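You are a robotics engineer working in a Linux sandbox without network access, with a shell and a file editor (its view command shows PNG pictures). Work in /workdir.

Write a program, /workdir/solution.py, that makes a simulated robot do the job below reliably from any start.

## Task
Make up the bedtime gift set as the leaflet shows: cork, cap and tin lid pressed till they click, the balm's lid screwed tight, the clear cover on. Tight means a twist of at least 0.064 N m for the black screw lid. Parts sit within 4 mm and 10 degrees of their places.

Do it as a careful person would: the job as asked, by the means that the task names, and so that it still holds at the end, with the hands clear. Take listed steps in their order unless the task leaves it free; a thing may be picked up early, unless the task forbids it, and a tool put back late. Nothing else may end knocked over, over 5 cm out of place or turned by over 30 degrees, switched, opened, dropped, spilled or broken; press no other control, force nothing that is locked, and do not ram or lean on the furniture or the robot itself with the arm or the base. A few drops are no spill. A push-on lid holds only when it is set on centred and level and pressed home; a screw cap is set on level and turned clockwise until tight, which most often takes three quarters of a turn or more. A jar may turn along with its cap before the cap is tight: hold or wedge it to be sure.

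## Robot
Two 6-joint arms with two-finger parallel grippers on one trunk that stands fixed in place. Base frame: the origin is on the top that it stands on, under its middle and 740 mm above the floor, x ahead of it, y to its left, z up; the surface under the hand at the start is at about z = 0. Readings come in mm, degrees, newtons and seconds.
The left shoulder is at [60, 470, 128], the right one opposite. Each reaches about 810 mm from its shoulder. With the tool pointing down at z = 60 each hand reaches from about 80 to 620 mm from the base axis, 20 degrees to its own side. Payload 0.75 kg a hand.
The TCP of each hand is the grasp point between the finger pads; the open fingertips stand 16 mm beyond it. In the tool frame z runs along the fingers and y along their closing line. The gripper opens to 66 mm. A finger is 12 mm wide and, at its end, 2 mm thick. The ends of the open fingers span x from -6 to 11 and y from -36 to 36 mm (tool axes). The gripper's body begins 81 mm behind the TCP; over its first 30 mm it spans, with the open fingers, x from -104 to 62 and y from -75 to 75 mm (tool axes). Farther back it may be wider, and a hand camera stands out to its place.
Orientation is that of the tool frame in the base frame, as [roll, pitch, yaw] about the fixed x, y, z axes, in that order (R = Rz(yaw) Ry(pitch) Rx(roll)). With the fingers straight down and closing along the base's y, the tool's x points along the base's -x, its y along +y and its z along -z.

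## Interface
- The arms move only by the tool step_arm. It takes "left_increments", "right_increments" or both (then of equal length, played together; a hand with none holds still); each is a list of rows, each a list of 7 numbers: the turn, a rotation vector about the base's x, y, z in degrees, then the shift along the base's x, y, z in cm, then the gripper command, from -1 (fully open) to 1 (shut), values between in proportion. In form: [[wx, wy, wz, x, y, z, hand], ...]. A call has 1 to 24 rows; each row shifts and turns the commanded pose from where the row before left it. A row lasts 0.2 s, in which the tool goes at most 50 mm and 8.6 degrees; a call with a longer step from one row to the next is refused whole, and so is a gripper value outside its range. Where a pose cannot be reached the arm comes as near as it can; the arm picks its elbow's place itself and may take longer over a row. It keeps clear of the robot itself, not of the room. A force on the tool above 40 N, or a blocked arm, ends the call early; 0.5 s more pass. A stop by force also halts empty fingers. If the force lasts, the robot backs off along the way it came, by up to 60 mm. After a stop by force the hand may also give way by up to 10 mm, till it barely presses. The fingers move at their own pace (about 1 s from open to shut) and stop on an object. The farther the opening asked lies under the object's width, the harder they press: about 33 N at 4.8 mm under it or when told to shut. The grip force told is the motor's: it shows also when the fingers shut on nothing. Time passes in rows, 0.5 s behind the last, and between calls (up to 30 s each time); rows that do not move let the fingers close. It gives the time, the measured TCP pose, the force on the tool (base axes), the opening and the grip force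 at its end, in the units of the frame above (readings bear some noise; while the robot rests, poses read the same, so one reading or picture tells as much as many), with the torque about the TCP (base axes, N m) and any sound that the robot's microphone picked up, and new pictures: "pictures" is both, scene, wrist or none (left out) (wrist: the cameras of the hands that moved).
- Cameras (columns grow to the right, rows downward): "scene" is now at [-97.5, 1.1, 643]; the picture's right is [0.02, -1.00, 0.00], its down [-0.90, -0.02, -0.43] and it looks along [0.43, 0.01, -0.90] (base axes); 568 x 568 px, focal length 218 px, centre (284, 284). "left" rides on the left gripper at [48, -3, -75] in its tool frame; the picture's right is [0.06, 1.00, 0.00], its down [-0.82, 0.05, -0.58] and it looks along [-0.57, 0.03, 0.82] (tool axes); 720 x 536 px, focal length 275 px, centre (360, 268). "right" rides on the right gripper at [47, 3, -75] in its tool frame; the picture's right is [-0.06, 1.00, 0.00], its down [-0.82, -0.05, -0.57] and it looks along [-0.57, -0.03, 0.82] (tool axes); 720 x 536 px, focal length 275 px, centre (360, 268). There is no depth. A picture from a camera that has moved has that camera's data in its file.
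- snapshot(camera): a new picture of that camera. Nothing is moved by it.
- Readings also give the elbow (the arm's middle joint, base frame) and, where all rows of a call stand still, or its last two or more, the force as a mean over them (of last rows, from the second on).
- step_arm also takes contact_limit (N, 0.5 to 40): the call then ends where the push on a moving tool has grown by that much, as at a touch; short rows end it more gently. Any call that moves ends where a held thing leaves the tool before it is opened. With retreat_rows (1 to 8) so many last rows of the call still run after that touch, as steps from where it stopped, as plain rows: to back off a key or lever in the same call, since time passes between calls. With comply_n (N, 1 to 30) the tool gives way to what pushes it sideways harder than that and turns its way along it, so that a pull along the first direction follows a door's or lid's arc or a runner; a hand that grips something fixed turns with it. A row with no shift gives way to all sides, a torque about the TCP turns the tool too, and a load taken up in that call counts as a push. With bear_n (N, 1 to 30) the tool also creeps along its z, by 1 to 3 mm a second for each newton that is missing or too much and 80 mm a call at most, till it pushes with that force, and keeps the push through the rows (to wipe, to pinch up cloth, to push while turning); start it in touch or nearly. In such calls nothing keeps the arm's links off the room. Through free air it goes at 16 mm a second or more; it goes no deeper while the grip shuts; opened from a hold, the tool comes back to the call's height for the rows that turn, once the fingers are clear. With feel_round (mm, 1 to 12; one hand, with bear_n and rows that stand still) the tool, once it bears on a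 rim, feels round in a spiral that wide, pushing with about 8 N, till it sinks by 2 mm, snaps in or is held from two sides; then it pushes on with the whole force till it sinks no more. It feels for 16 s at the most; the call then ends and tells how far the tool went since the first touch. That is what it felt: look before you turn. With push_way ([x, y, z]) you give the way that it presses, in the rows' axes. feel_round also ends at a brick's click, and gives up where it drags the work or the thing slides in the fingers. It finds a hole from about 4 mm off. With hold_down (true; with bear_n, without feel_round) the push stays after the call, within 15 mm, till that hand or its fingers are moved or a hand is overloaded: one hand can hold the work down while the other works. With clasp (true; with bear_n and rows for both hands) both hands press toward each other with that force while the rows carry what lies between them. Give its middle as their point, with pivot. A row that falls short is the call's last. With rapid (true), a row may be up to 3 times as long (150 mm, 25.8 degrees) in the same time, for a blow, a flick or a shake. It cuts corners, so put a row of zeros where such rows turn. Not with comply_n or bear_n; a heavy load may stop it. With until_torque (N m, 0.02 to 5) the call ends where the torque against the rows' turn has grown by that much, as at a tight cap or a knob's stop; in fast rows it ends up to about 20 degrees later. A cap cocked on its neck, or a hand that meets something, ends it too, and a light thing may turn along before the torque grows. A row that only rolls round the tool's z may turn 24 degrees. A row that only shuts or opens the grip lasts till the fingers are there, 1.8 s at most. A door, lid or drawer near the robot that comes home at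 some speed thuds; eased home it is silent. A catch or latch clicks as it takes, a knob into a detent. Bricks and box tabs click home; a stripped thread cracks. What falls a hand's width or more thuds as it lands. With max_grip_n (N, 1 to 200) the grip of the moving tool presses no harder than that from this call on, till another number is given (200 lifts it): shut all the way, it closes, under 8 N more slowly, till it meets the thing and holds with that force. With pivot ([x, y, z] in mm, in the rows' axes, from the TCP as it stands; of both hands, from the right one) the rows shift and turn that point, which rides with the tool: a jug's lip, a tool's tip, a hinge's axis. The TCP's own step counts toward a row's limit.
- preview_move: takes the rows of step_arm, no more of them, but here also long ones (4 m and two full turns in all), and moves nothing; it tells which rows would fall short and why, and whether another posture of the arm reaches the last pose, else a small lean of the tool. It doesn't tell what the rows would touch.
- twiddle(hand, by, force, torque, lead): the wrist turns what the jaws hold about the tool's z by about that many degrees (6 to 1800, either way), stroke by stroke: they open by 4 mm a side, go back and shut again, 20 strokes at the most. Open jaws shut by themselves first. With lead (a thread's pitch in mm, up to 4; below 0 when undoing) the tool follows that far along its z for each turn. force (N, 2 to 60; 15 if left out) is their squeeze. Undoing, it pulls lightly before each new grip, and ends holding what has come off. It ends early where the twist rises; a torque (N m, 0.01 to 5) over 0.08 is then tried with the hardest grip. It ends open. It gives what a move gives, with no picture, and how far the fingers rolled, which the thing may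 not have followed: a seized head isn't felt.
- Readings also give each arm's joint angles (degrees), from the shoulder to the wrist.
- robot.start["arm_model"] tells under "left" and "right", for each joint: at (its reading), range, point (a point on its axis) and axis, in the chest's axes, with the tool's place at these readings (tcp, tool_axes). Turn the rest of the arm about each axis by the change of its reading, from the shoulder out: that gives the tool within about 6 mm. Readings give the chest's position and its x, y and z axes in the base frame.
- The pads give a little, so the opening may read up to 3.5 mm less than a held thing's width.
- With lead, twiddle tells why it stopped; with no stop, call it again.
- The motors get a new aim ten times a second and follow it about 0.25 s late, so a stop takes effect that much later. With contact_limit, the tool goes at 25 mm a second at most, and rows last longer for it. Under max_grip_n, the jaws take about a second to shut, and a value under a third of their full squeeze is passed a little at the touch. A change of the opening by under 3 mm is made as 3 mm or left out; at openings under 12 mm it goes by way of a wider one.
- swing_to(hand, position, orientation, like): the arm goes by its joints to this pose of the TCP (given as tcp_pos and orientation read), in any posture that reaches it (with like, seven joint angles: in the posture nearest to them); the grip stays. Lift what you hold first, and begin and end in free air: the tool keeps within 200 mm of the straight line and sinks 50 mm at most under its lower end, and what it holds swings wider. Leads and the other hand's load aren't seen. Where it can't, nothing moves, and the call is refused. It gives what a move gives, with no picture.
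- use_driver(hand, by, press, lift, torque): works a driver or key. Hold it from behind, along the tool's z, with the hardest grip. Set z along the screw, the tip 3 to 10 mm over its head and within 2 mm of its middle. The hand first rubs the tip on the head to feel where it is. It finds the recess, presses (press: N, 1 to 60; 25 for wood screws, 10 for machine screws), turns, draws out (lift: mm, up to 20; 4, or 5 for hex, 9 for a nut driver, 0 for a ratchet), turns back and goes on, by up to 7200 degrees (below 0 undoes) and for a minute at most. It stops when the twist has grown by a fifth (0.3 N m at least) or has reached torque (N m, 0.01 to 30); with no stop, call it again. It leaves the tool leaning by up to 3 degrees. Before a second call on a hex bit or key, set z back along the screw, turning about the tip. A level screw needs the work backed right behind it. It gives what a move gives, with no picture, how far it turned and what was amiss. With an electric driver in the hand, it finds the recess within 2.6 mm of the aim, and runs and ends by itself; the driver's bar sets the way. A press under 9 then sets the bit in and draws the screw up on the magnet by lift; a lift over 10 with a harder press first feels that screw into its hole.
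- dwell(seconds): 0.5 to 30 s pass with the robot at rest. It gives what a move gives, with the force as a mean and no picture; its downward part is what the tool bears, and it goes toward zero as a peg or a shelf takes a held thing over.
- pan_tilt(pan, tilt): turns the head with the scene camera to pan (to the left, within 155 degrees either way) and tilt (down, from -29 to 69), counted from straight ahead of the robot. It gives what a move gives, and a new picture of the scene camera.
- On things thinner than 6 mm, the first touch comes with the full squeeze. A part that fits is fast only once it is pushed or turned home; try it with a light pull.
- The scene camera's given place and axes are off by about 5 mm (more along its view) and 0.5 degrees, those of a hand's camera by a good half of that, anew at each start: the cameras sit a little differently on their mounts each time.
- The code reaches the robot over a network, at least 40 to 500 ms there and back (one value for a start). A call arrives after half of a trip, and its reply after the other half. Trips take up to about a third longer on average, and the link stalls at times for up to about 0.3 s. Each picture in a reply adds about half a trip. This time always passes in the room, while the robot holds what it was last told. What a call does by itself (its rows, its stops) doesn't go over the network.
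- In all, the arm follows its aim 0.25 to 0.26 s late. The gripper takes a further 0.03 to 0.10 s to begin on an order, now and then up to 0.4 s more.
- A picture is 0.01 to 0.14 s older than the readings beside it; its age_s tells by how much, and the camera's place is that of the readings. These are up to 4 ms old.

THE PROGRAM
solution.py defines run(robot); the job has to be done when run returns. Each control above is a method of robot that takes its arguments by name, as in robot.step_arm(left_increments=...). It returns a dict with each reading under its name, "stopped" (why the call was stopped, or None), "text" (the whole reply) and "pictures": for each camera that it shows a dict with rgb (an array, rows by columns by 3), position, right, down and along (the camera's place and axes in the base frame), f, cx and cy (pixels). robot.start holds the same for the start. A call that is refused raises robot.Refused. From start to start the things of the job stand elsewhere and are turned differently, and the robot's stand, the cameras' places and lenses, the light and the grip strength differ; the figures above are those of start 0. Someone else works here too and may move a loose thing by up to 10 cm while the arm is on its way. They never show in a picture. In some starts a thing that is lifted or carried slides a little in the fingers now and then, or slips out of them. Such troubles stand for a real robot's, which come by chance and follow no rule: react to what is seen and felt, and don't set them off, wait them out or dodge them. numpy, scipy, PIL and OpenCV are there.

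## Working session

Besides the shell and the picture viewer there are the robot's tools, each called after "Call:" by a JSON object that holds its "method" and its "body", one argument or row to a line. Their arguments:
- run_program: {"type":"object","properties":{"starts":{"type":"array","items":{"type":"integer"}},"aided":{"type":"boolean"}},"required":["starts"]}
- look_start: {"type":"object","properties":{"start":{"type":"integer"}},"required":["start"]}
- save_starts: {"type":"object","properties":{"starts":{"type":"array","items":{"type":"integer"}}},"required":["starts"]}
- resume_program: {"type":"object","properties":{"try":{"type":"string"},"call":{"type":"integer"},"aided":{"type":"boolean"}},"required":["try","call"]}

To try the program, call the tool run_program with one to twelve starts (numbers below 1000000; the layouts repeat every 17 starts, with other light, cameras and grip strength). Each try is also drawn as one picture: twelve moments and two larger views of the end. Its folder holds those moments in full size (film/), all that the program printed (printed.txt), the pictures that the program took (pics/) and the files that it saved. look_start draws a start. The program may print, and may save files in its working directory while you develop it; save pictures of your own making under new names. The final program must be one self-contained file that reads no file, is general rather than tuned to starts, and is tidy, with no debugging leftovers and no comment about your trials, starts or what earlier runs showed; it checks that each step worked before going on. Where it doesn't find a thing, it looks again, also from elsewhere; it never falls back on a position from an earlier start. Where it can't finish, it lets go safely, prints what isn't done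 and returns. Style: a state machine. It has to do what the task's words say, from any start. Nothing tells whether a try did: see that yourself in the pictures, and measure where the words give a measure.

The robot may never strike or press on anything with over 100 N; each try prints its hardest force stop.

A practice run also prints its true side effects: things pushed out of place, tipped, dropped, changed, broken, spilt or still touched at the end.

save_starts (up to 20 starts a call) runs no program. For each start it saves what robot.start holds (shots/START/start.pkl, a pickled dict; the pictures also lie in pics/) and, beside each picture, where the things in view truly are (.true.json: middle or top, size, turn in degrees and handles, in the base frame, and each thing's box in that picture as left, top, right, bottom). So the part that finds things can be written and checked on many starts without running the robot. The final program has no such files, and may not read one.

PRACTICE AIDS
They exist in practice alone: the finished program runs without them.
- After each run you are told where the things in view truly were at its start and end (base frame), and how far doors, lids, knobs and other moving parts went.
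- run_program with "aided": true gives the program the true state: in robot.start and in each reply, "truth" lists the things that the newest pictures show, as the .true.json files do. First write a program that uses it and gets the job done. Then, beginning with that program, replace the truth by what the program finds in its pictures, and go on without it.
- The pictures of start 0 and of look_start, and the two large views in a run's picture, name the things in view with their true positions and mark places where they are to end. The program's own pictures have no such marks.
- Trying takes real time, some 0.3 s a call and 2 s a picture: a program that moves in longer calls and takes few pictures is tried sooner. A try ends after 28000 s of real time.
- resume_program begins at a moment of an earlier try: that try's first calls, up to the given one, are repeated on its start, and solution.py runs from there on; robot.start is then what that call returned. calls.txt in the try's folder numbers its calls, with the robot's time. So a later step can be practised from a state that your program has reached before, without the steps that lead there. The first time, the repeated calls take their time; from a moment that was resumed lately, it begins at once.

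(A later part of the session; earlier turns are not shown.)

Call:
{"method": "run_program", "body": {
  "starts": [17,18,19,21,22,24,25,27,30,32,33,7],
  "aided": true
}}

```text
start 17: the program ran to its end; ended at 759 s after 258 calls; force stops 0; side effects: none; picture: runs/017_start17/film.png
truly, at the start (base frame, mm): purple gift box base middle [304.0, -73.0, 17.0], turned -82.0 degrees; pink foam insert middle [242.0, 387.0, 22.0], turned -108.0 degrees; bath salts jar middle [410.0, -458.0, 44.0], turned -99.0 degrees; pillow mist bottle middle [424.0, -374.0, 57.0], turned -99.0 degrees; travel candle tin middle [432.0, -294.0, 36.0], turned -99.0 degrees; purple roll-on oil middle [276.0, -441.0, 47.0], turned -99.0 degrees; green roll-on oil middle [369.0, -274.0, 47.0], turned -99.0 degrees; square balm jar middle [350.0, -402.0, 35.0], turned -91.0 degrees; teal tea caddy middle [359.0, -336.0, 42.0], turned -105.0 degrees; clear gift cover middle [401.0, 334.0, 73.0], turned -108.0 degrees; cork stopper middle [212.0, -425.0, 22.0], turned 81.0 degrees; white spray cap middle [231.0, -312.0, 25.0], turned 81.0 degrees; copper tin lid middle [304.0, -268.0, 18.0], turned 81.0 degrees; black screw lid middle [283.0, -366.0, 19.0], turned 81.0 degrees; gift goods board middle [325.0, -358.0, 6.0], turned -99.0 degrees; gift set leaflet middle [604.0, -33.0, 133.0], turned -90.0 degrees
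truly, at the end (base frame, mm): purple gift box base middle [301.0, -79.0, 17.0], turned -83.0 degrees; pink foam insert middle [300.0, -79.0, 16.0], turned -83.0 degrees; bath salts jar middle [323.0, -10.0, 38.0], turned -83.0 degrees; pillow mist bottle middle [333.0, -74.0, 51.0], turned -82.0 degrees; travel candle tin middle [337.0, -139.0, 30.0], turned -82.0 degrees; purple roll-on oil middle [256.0, -7.0, 41.0], turned -83.0 degrees; green roll-on oil middle [260.0, -50.0, 41.0], turned -83.0 degrees; square balm jar middle [268.0, -102.0, 29.0], turned -86.0 degrees; teal tea caddy middle [273.0, -156.0, 36.0], turned -83.0 degrees; clear gift cover middle [299.0, -81.0, 67.0], turned -83.0 degrees; cork stopper middle [323.0, -10.0, 73.0], turned 128.0 degrees; white spray cap middle [333.0, -74.0, 88.0], turned 98.0 degrees; copper tin lid middle [337.0, -139.0, 52.0], turned 127.0 degrees; black screw lid middle [268.0, -102.0, 49.0], turned -71.0 degrees; gift goods board middle [325.0, -358.0, 6.0], turned -99.0 degrees; gift packaging board middle [325.0, 360.0, 6.0], turned -108.0 degrees
The gift set is made up.

start 18: the program ran to its end; ended at 717 s after 274 calls; force stops 0; side effects: none; picture: runs/017_start18/film.png
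truly, at the start (base frame, mm): purple gift box base middle [303.0, 38.0, 17.0], turned -108.0 degrees; pink foam insert middle [237.0, 341.0, 22.0], turned -96.0 degrees; bath salts jar middle [433.0, -424.0, 44.0], turned -83.0 degrees; pillow mist bottle middle [423.0, -339.0, 57.0], turned -83.0 degrees; travel candle tin middle [409.0, -260.0, 36.0], turned -83.0 degrees; purple roll-on oil middle [300.0, -445.0, 47.0], turned -83.0 degrees; green roll-on oil middle [343.0, -258.0, 47.0], turned -83.0 degrees; square balm jar middle [361.0, -387.0, 35.0], turned -75.0 degrees; teal tea caddy middle [351.0, -321.0, 42.0], turned -89.0 degrees; clear gift cover middle [405.0, 324.0, 73.0], turned -96.0 degrees; cork stopper middle [235.0, -447.0, 22.0], turned 97.0 degrees; white spray cap middle [221.0, -333.0, 25.0], turned 97.0 degrees; copper tin lid middle [279.0, -271.0, 18.0], turned 97.0 degrees; black screw lid middle [286.0, -371.0, 19.0], turned 97.0 degrees; gift goods board middle [324.0, -351.0, 6.0], turned -83.0 degrees; gift set leaflet middle [593.0, -53.0, 133.0], turned -90.0 degrees
truly, at the end (base frame, mm): purple gift box base middle [302.0, 43.0, 17.0], turned -110.0 degrees; pink foam insert middle [302.0, 44.0, 16.0], turned -110.0 degrees; bath salts jar middle [353.0, 95.0, 38.0], turned -110.0 degrees; pillow mist bottle middle [335.0, 34.0, 51.0], turned -108.0 degrees; travel candle tin middle [309.0, -27.0, 30.0], turned -109.0 degrees; purple roll-on oil middle [294.0, 128.0, 41.0], turned -106.0 degrees; green roll-on oil middle [278.0, 88.0, 41.0], turned -111.0 degrees; square balm jar middle [262.0, 38.0, 29.0], turned -109.0 degrees; teal tea caddy middle [244.0, -14.0, 36.0], turned -110.0 degrees; clear gift cover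 middle [301.0, 43.0, 67.0], turned -110.0 degrees; cork stopper middle [353.0, 95.0, 73.0], turned 62.0 degrees; white spray cap middle [335.0, 34.0, 88.0], turned 119.0 degrees; copper tin lid middle [309.0, -27.0, 52.0], turned 131.0 degrees; black screw lid middle [262.0, 38.0, 49.0], turned -21.0 degrees; gift goods board middle [324.0, -351.0, 6.0], turned -83.0 degrees; gift packaging board middle [325.0, 332.0, 6.0], turned -96.0 degrees
The gift set is made up.

start 19: the program ran to its end; ended at 695 s after 271 calls; force stops 0; side effects: none; picture: runs/017_start19/film.png
truly, at the start (base frame, mm): purple gift box base middle [291.0, -63.0, 17.0], turned -96.0 degrees; pink foam insert middle [235.0, 236.0, 22.0], turned -90.0 degrees; bath salts jar middle [443.0, -425.0, 44.0], turned -84.0 degrees; pillow mist bottle middle [435.0, -340.0, 57.0], turned -84.0 degrees; travel candle tin middle [422.0, -261.0, 36.0], turned -84.0 degrees; purple roll-on oil middle [309.0, -444.0, 47.0], turned -84.0 degrees; green roll-on oil middle [356.0, -258.0, 47.0], turned -84.0 degrees; square balm jar middle [371.0, -387.0, 35.0], turned -76.0 degrees; teal tea caddy middle [362.0, -321.0, 42.0], turned -90.0 degrees; clear gift cover middle [403.0, 236.0, 73.0], turned -90.0 degrees; cork stopper middle [244.0, -445.0, 22.0], turned 96.0 degrees; white spray cap middle [233.0, -331.0, 25.0], turned 96.0 degrees; copper tin lid middle [292.0, -269.0, 18.0], turned 96.0 degrees; black screw lid middle [297.0, -369.0, 19.0], turned 96.0 degrees; gift goods board middle [335.0, -350.0, 6.0], turned -84.0 degrees; gift packaging board middle [323.0, 236.0, 6.0], turned -90.0 degrees
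truly, at the end (base frame, mm): purple gift box base middle [289.0, -63.0, 17.0], turned -96.0 degrees; pink foam insert middle [289.0, -63.0, 16.0], turned -96.0 degrees; bath salts jar middle [328.0, -1.0, 38.0], turned -96.0 degrees; pillow mist bottle middle [324.0, -64.0, 51.0], turned -96.0 degrees; travel candle tin middle [313.0, -128.0, 30.0], turned -96.0 degrees; purple roll-on oil middle [260.0, 18.0, 41.0], turned -103.0 degrees; green roll-on oil middle [255.0, -25.0, 41.0], turned -97.0 degrees; square balm jar middle [252.0, -78.0, 29.0], turned -99.0 degrees; teal tea caddy middle [247.0, -132.0, 36.0], turned -96.0 degrees; clear gift cover middle [291.0, -65.0, 67.0], turned -96.0 degrees; cork stopper middle [328.0, -1.0, 73.0], turned 143.0 degrees; white spray cap middle [324.0, -64.0, 88.0], turned 115.0 degrees; copper tin lid middle [313.0, -128.0, 52.0], turned 113.0 degrees; black screw lid middle [252.0, -78.0, 49.0], turned -31.0 degrees; gift goods board middle [335.0, -350.0, 6.0], turned -84.0 degrees; gift packaging board middle [323.0, 236.0, 6.0], turned -90.0 degrees
The gift set is made up.

start 21: the program ran to its end; ended at 753 s after 296 calls; force stops 0; side effects: none; picture: runs/017_start21/film.png
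truly, at the start (base frame, mm): purple gift box base middle [317.0, 28.0, 17.0], turned -95.0 degrees; pink foam insert middle [275.0, 328.0, 22.0], turned -92.0 degrees; bath salts jar middle [431.0, -456.0, 44.0], turned -95.0 degrees; pillow mist bottle middle [438.0, -371.0, 57.0], turned -95.0 degrees; travel candle tin middle [439.0, -291.0, 36.0], turned -95.0 degrees; purple roll-on oil middle [296.0, -449.0, 47.0], turned -95.0 degrees; green roll-on oil middle [376.0, -276.0, 47.0], turned -95.0 degrees; square balm jar middle [367.0, -405.0, 35.0], turned -87.0 degrees; teal tea caddy middle [370.0, -338.0, 42.0], turned -100.0 degrees; clear gift cover middle [443.0, 323.0, 73.0], turned -92.0 degrees; cork stopper middle [231.0, -439.0, 22.0], turned 85.0 degrees; white spray cap middle [241.0, -324.0, 25.0], turned 85.0 degrees; copper tin lid middle [310.0, -275.0, 18.0], turned 85.0 degrees; black screw lid middle [297.0, -374.0, 19.0], turned 85.0 degrees; gift goods board middle [338.0, -363.0, 6.0], turned -95.0 degrees; gift set leaflet middle [600.0, -30.0, 133.0], turned -90.0 degrees
truly, at the end (base frame, mm): purple gift box base middle [310.0, 28.0, 17.0], turned -96.0 degrees; pink foam insert middle [310.0, 28.0, 16.0], turned -97.0 degrees; bath salts jar middle [348.0, 89.0, 38.0], turned -95.0 degrees; pillow mist bottle middle [344.0, 26.0, 51.0], turned -96.0 degrees; travel candle tin middle [333.0, -38.0, 30.0], turned -100.0 degrees; purple roll-on oil middle [283.0, 108.0, 41.0], turned -96.0 degrees; green roll-on oil middle [277.0, 65.0, 41.0], turned -96.0 degrees; square balm jar middle [272.0, 13.0, 29.0], turned -97.0 degrees; teal tea caddy middle [268.0, -41.0, 36.0], turned -96.0 degrees; clear gift cover middle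 [310.0, 26.0, 67.0], turned -96.0 degrees; cork stopper middle [348.0, 89.0, 73.0], turned -126.0 degrees; white spray cap middle [344.0, 26.0, 88.0], turned 100.0 degrees; copper tin lid middle [333.0, -38.0, 52.0], turned 129.0 degrees; black screw lid middle [272.0, 13.0, 49.0], turned -67.0 degrees; gift goods board middle [338.0, -363.0, 6.0], turned -95.0 degrees; gift packaging board middle [363.0, 325.0, 6.0], turned -92.0 degrees
regrip: the fingers do not get round the screw lid
The gift set is made up.

start 22: the program ran to its end; ended at 835 s after 273 calls; force stops 0; side effects: none; picture: runs/017_start22/film.png
truly, at the start (base frame, mm): purple gift box base middle [284.0, -62.0, 17.0], turned -71.0 degrees; pink foam insert middle [220.0, 294.0, 22.0], turned -103.0 degrees; bath salts jar middle [439.0, -452.0, 44.0], turned -90.0 degrees; pillow mist bottle middle [440.0, -367.0, 57.0], turned -90.0 degrees; travel candle tin middle [435.0, -287.0, 36.0], turned -90.0 degrees; purple roll-on oil middle [304.0, -456.0, 47.0], turned -90.0 degrees; green roll-on oil middle [370.0, -276.0, 47.0], turned -90.0 degrees; square balm jar middle [371.0, -406.0, 35.0], turned -82.0 degrees; teal tea caddy middle [370.0, -339.0, 42.0], turned -96.0 degrees; clear gift cover middle [384.0, 256.0, 73.0], turned -103.0 degrees; cork stopper middle [239.0, -451.0, 22.0], turned 90.0 degrees; white spray cap middle [240.0, -336.0, 25.0], turned 90.0 degrees; copper tin lid middle [305.0, -281.0, 18.0], turned 90.0 degrees; black screw lid middle [300.0, -381.0, 19.0], turned 90.0 degrees; gift set leaflet middle [600.0, -30.0, 133.0], turned -90.0 degrees; gift packaging board middle [306.0, 274.0, 6.0], turned -103.0 degrees
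truly, at the end (base frame, mm): purple gift box base middle [283.0, -68.0, 17.0], turned -73.0 degrees; pink foam insert middle [284.0, -69.0, 16.0], turned -73.0 degrees; bath salts jar middle [293.0, 3.0, 38.0], turned -74.0 degrees; pillow mist bottle middle [315.0, -57.0, 51.0], turned -73.0 degrees; travel candle tin middle [330.0, -120.0, 30.0], turned -97.0 degrees; purple roll-on oil middle [227.0, -7.0, 41.0], turned -77.0 degrees; green roll-on oil middle [239.0, -48.0, 41.0], turned -73.0 degrees; square balm jar middle [256.0, -97.0, 29.0], turned -76.0 degrees; teal tea caddy middle [271.0, -149.0, 36.0], turned -73.0 degrees; clear gift cover middle [284.0, -68.0, 67.0], turned -73.0 degrees; cork stopper middle [293.0, 3.0, 73.0], turned 152.0 degrees; white spray cap middle [315.0, -57.0, 88.0], turned 117.0 degrees; copper tin lid middle [330.0, -120.0, 52.0], turned 61.0 degrees; black screw lid middle [256.0, -97.0, 49.0], turned -31.0 degrees; gift goods board middle [340.0, -366.0, 6.0], turned -90.0 degrees; gift packaging board middle [306.0, 274.0, 6.0], turned -103.0 degrees
carry: the right arm stopped: stopped in row 11 (right hand): the held thing left the tool; the commanded pose is now the measured one
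The gift set is made up.

start 24: the program ran to its end; ended at 702 s after 267 calls; force stops 0; side effects: none; picture: runs/017_start24/film.png
truly, at the start (base frame, mm): purple gift box base middle [261.0, -52.0, 17.0], turned -73.0 degrees; pink foam insert middle [208.0, 261.0, 22.0], turned -85.0 degrees; bath salts jar middle [418.0, -460.0, 44.0], turned -91.0 degrees; pillow mist bottle middle [419.0, -375.0, 57.0], turned -91.0 degrees; travel candle tin middle [416.0, -295.0, 36.0], turned -91.0 degrees; purple roll-on oil middle [283.0, -464.0, 47.0], turned -91.0 degrees; green roll-on oil middle [351.0, -284.0, 47.0], turned -91.0 degrees; square balm jar middle [351.0, -414.0, 35.0], turned -83.0 degrees; teal tea caddy middle [350.0, -347.0, 42.0], turned -96.0 degrees; clear gift cover middle [375.0, 275.0, 73.0], turned -85.0 degrees; cork stopper middle [218.0, -458.0, 22.0], turned 89.0 degrees; white spray cap middle [220.0, -343.0, 25.0], turned 89.0 degrees; copper tin lid middle [286.0, -289.0, 18.0], turned 89.0 degrees; black screw lid middle [279.0, -388.0, 19.0], turned 89.0 degrees; gift goods board middle [319.0, -374.0, 6.0], turned -91.0 degrees; gift set leaflet middle [592.0, -16.0, 133.0], turned -88.0 degrees
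truly, at the end (base frame, mm): purple gift box base middle [255.0, -56.0, 17.0], turned -75.0 degrees; pink foam insert middle [255.0, -56.0, 16.0], turned -76.0 degrees; bath salts jar middle [269.0, 16.0, 38.0], turned -76.0 degrees; pillow mist bottle middle [288.0, -46.0, 51.0], turned -75.0 degrees; travel candle tin middle [300.0, -109.0, 30.0], turned -75.0 degrees; purple roll-on oil middle [200.0, 9.0, 41.0], turned -72.0 degrees; green roll-on oil middle [212.0, -33.0, 41.0], turned -75.0 degrees; square balm jar middle [225.0, -84.0, 29.0], turned -76.0 degrees; teal tea caddy middle [240.0, -136.0, 36.0], turned -75.0 degrees; clear gift cover middle [255.0, -57.0, 67.0], turned -75.0 degrees; cork stopper middle [269.0, 16.0, 73.0], turned -150.0 degrees; white spray cap middle [288.0, -46.0, 88.0], turned 133.0 degrees; copper tin lid middle [300.0, -109.0, 52.0], turned 121.0 degrees; black screw lid middle [225.0, -84.0, 49.0], turned -31.0 degrees; gift goods board middle [319.0, -374.0, 6.0], turned -91.0 degrees; gift packaging board middle [295.0, 268.0, 6.0], turned -85.0 degrees
The gift set is made up.

start 25: the program ran to its end; ended at 669 s after 274 calls; force stops 0; side effects: none; picture: runs/017_start25/film.png
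truly, at the start (base frame, mm): purple gift box base middle [248.0, -59.0, 17.0], turned -72.0 degrees; pink foam insert middle [219.0, 283.0, 22.0], turned -100.0 degrees; bath salts jar middle [448.0, -472.0, 44.0], turned -90.0 degrees; pillow mist bottle middle [449.0, -387.0, 57.0], turned -90.0 degrees; travel candle tin middle [444.0, -307.0, 36.0], turned -90.0 degrees; purple roll-on oil middle [313.0, -476.0, 47.0], turned -90.0 degrees; green roll-on oil middle [379.0, -297.0, 47.0], turned -90.0 degrees; square balm jar middle [381.0, -427.0, 35.0], turned -82.0 degrees; teal tea caddy middle [379.0, -360.0, 42.0], turned -96.0 degrees; clear gift cover middle [385.0, 253.0, 73.0], turned -100.0 degrees; cork stopper middle [248.0, -471.0, 22.0], turned 90.0 degrees; white spray cap middle [249.0, -356.0, 25.0], turned 90.0 degrees; copper tin lid middle [314.0, -301.0, 18.0], turned 90.0 degrees; black screw lid middle [309.0, -401.0, 19.0], turned 90.0 degrees; gift goods board middle [349.0, -386.0, 6.0], turned -90.0 degrees; gift set leaflet middle [600.0, -30.0, 133.0], turned -90.0 degrees
truly, at the end (base frame, mm): purple gift box base middle [244.0, -61.0, 17.0], turned -73.0 degrees; pink foam insert middle [244.0, -62.0, 16.0], turned -73.0 degrees; bath salts jar middle [255.0, 11.0, 38.0], turned -73.0 degrees; pillow mist bottle middle [276.0, -49.0, 51.0], turned -72.0 degrees; travel candle tin middle [291.0, -112.0, 30.0], turned -74.0 degrees; purple roll-on oil middle [187.0, 1.0, 41.0], turned -73.0 degrees; green roll-on oil middle [199.0, -40.0, 41.0], turned -73.0 degrees; square balm jar middle [216.0, -90.0, 29.0], turned -76.0 degrees; teal tea caddy middle [232.0, -142.0, 36.0], turned -74.0 degrees; clear gift cover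 middle [246.0, -62.0, 67.0], turned -73.0 degrees; cork stopper middle [255.0, 11.0, 73.0], turned 153.0 degrees; white spray cap middle [276.0, -49.0, 88.0], turned 121.0 degrees; copper tin lid middle [291.0, -112.0, 52.0], turned 77.0 degrees; black screw lid middle [216.0, -90.0, 49.0], turned -66.0 degrees; gift goods board middle [349.0, -386.0, 6.0], turned -90.0 degrees; gift packaging board middle [306.0, 267.0, 6.0], turned -100.0 degrees
The gift set is made up.

start 27: the program ran to its end; ended at 791 s after 272 calls; force stops 0; side effects: none; picture: runs/017_start27/film.png
truly, at the start (base frame, mm): purple gift box base middle [246.0, 2.0, 17.0], turned -106.0 degrees; pink foam insert middle [240.0, 362.0, 22.0], turned -97.0 degrees; bath salts jar middle [428.0, -441.0, 44.0], turned -94.0 degrees; pillow mist bottle middle [434.0, -356.0, 57.0], turned -94.0 degrees; travel candle tin middle [434.0, -276.0, 36.0], turned -94.0 degrees; purple roll-on oil middle [293.0, -437.0, 47.0], turned -94.0 degrees; green roll-on oil middle [370.0, -262.0, 47.0], turned -94.0 degrees; square balm jar middle [363.0, -392.0, 35.0], turned -86.0 degrees; teal tea caddy middle [366.0, -325.0, 42.0], turned -99.0 degrees; clear gift cover middle [407.0, 343.0, 73.0], turned -97.0 degrees; cork stopper middle [229.0, -428.0, 22.0], turned 86.0 degrees; white spray cap middle [236.0, -313.0, 25.0], turned 86.0 degrees; copper tin lid middle [305.0, -263.0, 18.0], turned 86.0 degrees; black screw lid middle [293.0, -362.0, 19.0], turned 86.0 degrees; gift set leaflet middle [600.0, -30.0, 133.0], turned -90.0 degrees; gift packaging board middle [327.0, 352.0, 6.0], turned -97.0 degrees
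truly, at the end (base frame, mm): purple gift box base middle [241.0, 3.0, 17.0], turned -107.0 degrees; pink foam insert middle [241.0, 4.0, 16.0], turned -108.0 degrees; bath salts jar middle [291.0, 57.0, 38.0], turned -107.0 degrees; pillow mist bottle middle [275.0, -5.0, 51.0], turned -106.0 degrees; travel candle tin middle [251.0, -66.0, 30.0], turned -106.0 degrees; purple roll-on oil middle [229.0, 88.0, 41.0], turned -108.0 degrees; green roll-on oil middle [217.0, 47.0, 41.0], turned -106.0 degrees; square balm jar middle [202.0, -4.0, 29.0], turned -110.0 degrees; teal tea caddy middle [186.0, -56.0, 36.0], turned -108.0 degrees; clear gift cover middle [243.0, 2.0, 67.0], turned -107.0 degrees; cork stopper middle [291.0, 57.0, 73.0], turned -51.0 degrees; white spray cap middle [275.0, -5.0, 88.0], turned 104.0 degrees; copper tin lid middle [251.0, -66.0, 52.0], turned 118.0 degrees; black screw lid middle [202.0, -4.0, 49.0], turned -66.0 degrees; gift packaging board middle [327.0, 352.0, 6.0], turned -97.0 degrees; gift goods board middle [334.0, -350.0, 6.0], turned -94.0 degrees
The gift set is made up.

start 30: the program ran to its end; ended at 773 s after 259 calls; force stops 0; side effects: none; picture: runs/017_start30/film.png
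truly, at the start (base frame, mm): purple gift box base middle [263.0, 58.0, 17.0], turned -76.0 degrees; pink foam insert middle [245.0, 347.0, 22.0], turned -89.0 degrees; bath salts jar middle [439.0, -460.0, 44.0], turned -92.0 degrees; pillow mist bottle middle [441.0, -375.0, 57.0], turned -92.0 degrees; travel candle tin middle [439.0, -295.0, 36.0], turned -92.0 degrees; purple roll-on oil middle [303.0, -461.0, 47.0], turned -92.0 degrees; green roll-on oil middle [374.0, -283.0, 47.0], turned -92.0 degrees; square balm jar middle [372.0, -413.0, 35.0], turned -84.0 degrees; teal tea caddy middle [372.0, -346.0, 42.0], turned -97.0 degrees; clear gift cover middle [413.0, 351.0, 73.0], turned -89.0 degrees; cork stopper middle [239.0, -454.0, 22.0], turned 88.0 degrees; white spray cap middle [242.0, -339.0, 25.0], turned 88.0 degrees; copper tin lid middle [309.0, -286.0, 18.0], turned 88.0 degrees; black screw lid middle [301.0, -386.0, 19.0], turned 88.0 degrees; gift set leaflet middle [574.0, -14.0, 133.0], turned -90.0 degrees; gift goods board middle [341.0, -372.0, 6.0], turned -92.0 degrees
truly, at the end (base frame, mm): purple gift box base middle [259.0, 56.0, 17.0], turned -78.0 degrees; pink foam insert middle [259.0, 57.0, 16.0], turned -78.0 degrees; bath salts jar middle [275.0, 129.0, 38.0], turned -77.0 degrees; pillow mist bottle middle [292.0, 67.0, 51.0], turned -77.0 degrees; travel candle tin middle [302.0, 3.0, 30.0], turned -76.0 degrees; purple roll-on oil middle [206.0, 124.0, 41.0], turned -80.0 degrees; green roll-on oil middle [216.0, 81.0, 41.0], turned -78.0 degrees; square balm jar middle [228.0, 31.0, 29.0], turned -78.0 degrees; teal tea caddy middle [241.0, -21.0, 36.0], turned -78.0 degrees; clear gift cover middle [261.0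, 56.0, 67.0], turned -78.0 degrees; cork stopper middle [275.0, 129.0, 73.0], turned -132.0 degrees; white spray cap middle [292.0, 67.0, 88.0], turned 119.0 degrees; copper tin lid middle [302.0, 3.0, 52.0], turned 102.0 degrees; black screw lid middle [228.0, 31.0, 49.0], turned -19.0 degrees; gift goods board middle [341.0, -372.0, 6.0], turned -92.0 degrees; gift packaging board middle [333.0, 349.0, 6.0], turned -89.0 degrees
The gift set is made up.

start 32: the program ran to its end; ended at 672 s after 266 calls; force stops 0; side effects: none; picture: runs/017_start32/film.png
truly, at the start (base frame, mm): purple gift box base middle [248.0, -80.0, 17.0], turned -107.0 degrees; pink foam insert middle [232.0, 236.0, 22.0], turned -89.0 degrees; bath salts jar middle [428.0, -475.0, 44.0], turned -91.0 degrees; pillow mist bottle middle [430.0, -390.0, 57.0], turned -91.0 degrees; travel candle tin middle [427.0, -310.0, 36.0], turned -91.0 degrees; purple roll-on oil middle [293.0, -476.0, 47.0], turned -91.0 degrees; green roll-on oil middle [363.0, -298.0, 47.0], turned -91.0 degrees; square balm jar middle [361.0, -428.0, 35.0], turned -83.0 degrees; teal tea caddy middle [361.0, -361.0, 42.0], turned -97.0 degrees; clear gift cover middle [400.0, 239.0, 73.0], turned -89.0 degrees; cork stopper middle [228.0, -470.0, 22.0], turned 89.0 degrees; white spray cap middle [231.0, -355.0, 25.0], turned 89.0 degrees; copper tin lid middle [298.0, -302.0, 18.0], turned 89.0 degrees; black screw lid middle [290.0, -401.0, 19.0], turned 89.0 degrees; gift goods board middle [330.0, -387.0, 6.0], turned -91.0 degrees; gift packaging board middle [320.0, 238.0, 6.0], turned -89.0 degrees
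truly, at the end (base frame, mm): purple gift box base middle [250.0, -86.0, 17.0], turned -102.0 degrees; pink foam insert middle [250.0, -85.0, 16.0], turned -102.0 degrees; bath salts jar middle [295.0, -28.0, 38.0], turned -101.0 degrees; pillow mist bottle middle [283.0, -91.0, 51.0], turned -101.0 degrees; travel candle tin middle [265.0, -154.0, 30.0], turned -101.0 degrees; purple roll-on oil middle [231.0, -3.0, 41.0], turned -101.0 degrees; green roll-on oil middle [220.0, -45.0, 41.0], turned -100.0 degrees; square balm jar middle [212.0, -97.0, 29.0], turned -105.0 degrees; teal tea caddy middle [200.0, -150.0, 36.0], turned -102.0 degrees; clear gift cover middle [252.0, -88.0, 67.0], turned -102.0 degrees; cork stopper middle [295.0, -28.0, 73.0], turned 162.0 degrees; white spray cap middle [283.0, -91.0, 88.0], turned 120.0 degrees; copper tin lid middle [265.0, -154.0, 52.0], turned 109.0 degrees; black screw lid middle [212.0, -97.0, 49.0], turned -28.0 degrees; gift goods board middle [330.0, -387.0, 6.0], turned -91.0 degrees; gift packaging board middle [320.0, 238.0, 6.0], turned -89.0 degrees
The gift set is made up.

start 33: the program ran to its end; ended at 780 s after 276 calls; force stops 0; side effects: none; picture: runs/017_start33/film.png
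truly, at the start (base frame, mm): purple gift box base middle [316.0, -60.0, 17.0], turned -67.0 degrees; pink foam insert middle [232.0, 265.0, 22.0], turned -89.0 degrees; bath salts jar middle [432.0, -476.0, 44.0], turned -94.0 degrees; pillow mist bottle middle [438.0, -391.0, 57.0], turned -94.0 degrees; travel candle tin middle [438.0, -311.0, 36.0], turned -94.0 degrees; purple roll-on oil middle [297.0, -472.0, 47.0], turned -94.0 degrees; green roll-on oil middle [374.0, -297.0, 47.0], turned -94.0 degrees; square balm jar middle [367.0, -426.0, 35.0], turned -86.0 degrees; teal tea caddy middle [370.0, -359.0, 42.0], turned -99.0 degrees; clear gift cover middle [400.0, 268.0, 73.0], turned -89.0 degrees; cork stopper middle [233.0, -462.0, 22.0], turned 86.0 degrees; white spray cap middle [240.0, -347.0, 25.0], turned 86.0 degrees; copper tin lid middle [309.0, -297.0, 18.0], turned 86.0 degrees; black screw lid middle [297.0, -396.0, 19.0], turned 86.0 degrees; gift goods board middle [338.0, -384.0, 6.0], turned -94.0 degrees; gift set leaflet middle [600.0, -30.0, 133.0], turned -90.0 degrees
truly, at the end (base frame, mm): purple gift box base middle [313.0, -60.0, 17.0], turned -69.0 degrees; pink foam insert middle [313.0, -59.0, 16.0], turned -69.0 degrees; bath salts jar middle [320.0, 14.0, 38.0], turned -69.0 degrees; pillow mist bottle middle [345.0, -45.0, 51.0], turned -70.0 degrees; travel candle tin middle [363.0, -107.0, 30.0], turned -69.0 degrees; purple roll-on oil middle [253.0, 0.0, 41.0], turned -72.0 degrees; green roll-on oil middle [267.0, -41.0, 41.0], turned -69.0 degrees; square balm jar middle [287.0, -89.0, 29.0], turned -72.0 degrees; teal tea caddy middle [306.0, -140.0, 36.0], turned -69.0 degrees; clear gift cover middle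 [315.0, -60.0, 67.0], turned -69.0 degrees; cork stopper middle [320.0, 14.0, 73.0], turned 147.0 degrees; white spray cap middle [345.0, -45.0, 88.0], turned 105.0 degrees; copper tin lid middle [363.0, -107.0, 52.0], turned 140.0 degrees; black screw lid middle [287.0, -89.0, 49.0], turned -27.0 degrees; gift goods board middle [338.0, -384.0, 6.0], turned -94.0 degrees; gift packaging board middle [320.0, 266.0, 6.0], turned -89.0 degrees
The gift set is made up.

start 7: the program ran to its end; ended at 691 s after 272 calls; force stops 0; side effects: none; picture: runs/017_start7/film.png
truly, at the start (base frame, mm): purple gift box base middle [261.0, -52.0, 17.0], turned -73.0 degrees; pink foam insert middle [208.0, 261.0, 22.0], turned -85.0 degrees; bath salts jar middle [418.0, -460.0, 44.0], turned -91.0 degrees; pillow mist bottle middle [419.0, -375.0, 57.0], turned -91.0 degrees; travel candle tin middle [416.0, -295.0, 36.0], turned -91.0 degrees; purple roll-on oil middle [283.0, -464.0, 47.0], turned -91.0 degrees; green roll-on oil middle [351.0, -284.0, 47.0], turned -91.0 degrees; square balm jar middle [351.0, -414.0, 35.0], turned -83.0 degrees; teal tea caddy middle [350.0, -347.0, 42.0], turned -96.0 degrees; clear gift cover middle [375.0, 275.0, 73.0], turned -85.0 degrees; cork stopper middle [218.0, -458.0, 22.0], turned 89.0 degrees; white spray cap middle [220.0, -343.0, 25.0], turned 89.0 degrees; copper tin lid middle [286.0, -289.0, 18.0], turned 89.0 degrees; black screw lid middle [279.0, -388.0, 19.0], turned 89.0 degrees; gift packaging board middle [295.0, 268.0, 6.0], turned -85.0 degrees; gift goods board middle [319.0, -374.0, 6.0], turned -91.0 degrees
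truly, at the end (base frame, mm): purple gift box base middle [256.0, -54.0, 17.0], turned -78.0 degrees; pink foam insert middle [255.0, -55.0, 16.0], turned -78.0 degrees; bath salts jar middle [273.0, 16.0, 38.0], turned -77.0 degrees; pillow mist bottle middle [289.0, -45.0, 51.0], turned -78.0 degrees; travel candle tin middle [299.0, -110.0, 30.0], turned -78.0 degrees; purple roll-on oil middle [203.0, 12.0, 41.0], turned -83.0 degrees; green roll-on oil middle [213.0, -29.0, 41.0], turned -79.0 degrees; square balm jar middle [225.0, -80.0, 29.0], turned -79.0 degrees; teal tea caddy middle [236.0, -133.0, 36.0], turned -78.0 degrees; clear gift cover middle [258.0, -55.0, 67.0], turned -78.0 degrees; cork stopper middle [273.0, 16.0, 73.0], turned 133.0 degrees; white spray cap middle [289.0, -45.0, 88.0], turned 102.0 degrees; copper tin lid middle [299.0, -110.0, 52.0], turned -168.0 degrees; black screw lid middle [225.0, -80.0, 49.0], turned -18.0 degrees; gift goods board middle [319.0, -374.0, 6.0], turned -91.0 degrees; gift packaging board middle [295.0, 268.0, 6.0], turned -85.0 degrees
The gift set is made up.
```

```bash
cd /workdir; ls; ls runs | tail -30; wc -l src/*.py
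```

```text
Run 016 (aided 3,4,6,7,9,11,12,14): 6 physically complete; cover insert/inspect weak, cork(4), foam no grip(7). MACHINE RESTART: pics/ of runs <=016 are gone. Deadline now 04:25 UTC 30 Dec
SCREW truth: thread takes ~545 deg (1.5 turns) then hard stop (0.06 N m/deg), lid centre z=49; the 335 deg 'tight' of run 015 was fingers dragging on the jar.
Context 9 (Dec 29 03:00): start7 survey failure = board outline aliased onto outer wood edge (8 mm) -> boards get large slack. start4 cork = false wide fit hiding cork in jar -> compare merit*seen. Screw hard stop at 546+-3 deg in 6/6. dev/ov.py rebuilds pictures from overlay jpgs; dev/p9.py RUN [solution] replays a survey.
build.sh
dev
pics
runs
shots
solution.py
src
start0
tmp
014_start13
014_start2
014_start5
014_start8
015_start0
015_start10
015_start16
015_start3
015_start5
015_start8
016_start11
016_start12
016_start14
016_start3
016_start4
016_start6
016_start7
016_start9
017_start17
017_start18
017_start19
017_start21
017_start22
017_start24
017_start25
017_start27
017_start30
017_start32
017_start33
017_start7
  102 src/a_geom.py
  131 src/b_shapes.py
  167 src/c_belief.py
  129 src/d_parts.py
  210 src/e_view.py
  237 src/f_arm.py
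  229 src/g_world.py
  159 src/h_plan.py
  501 src/i_job.py
 1865 total
```

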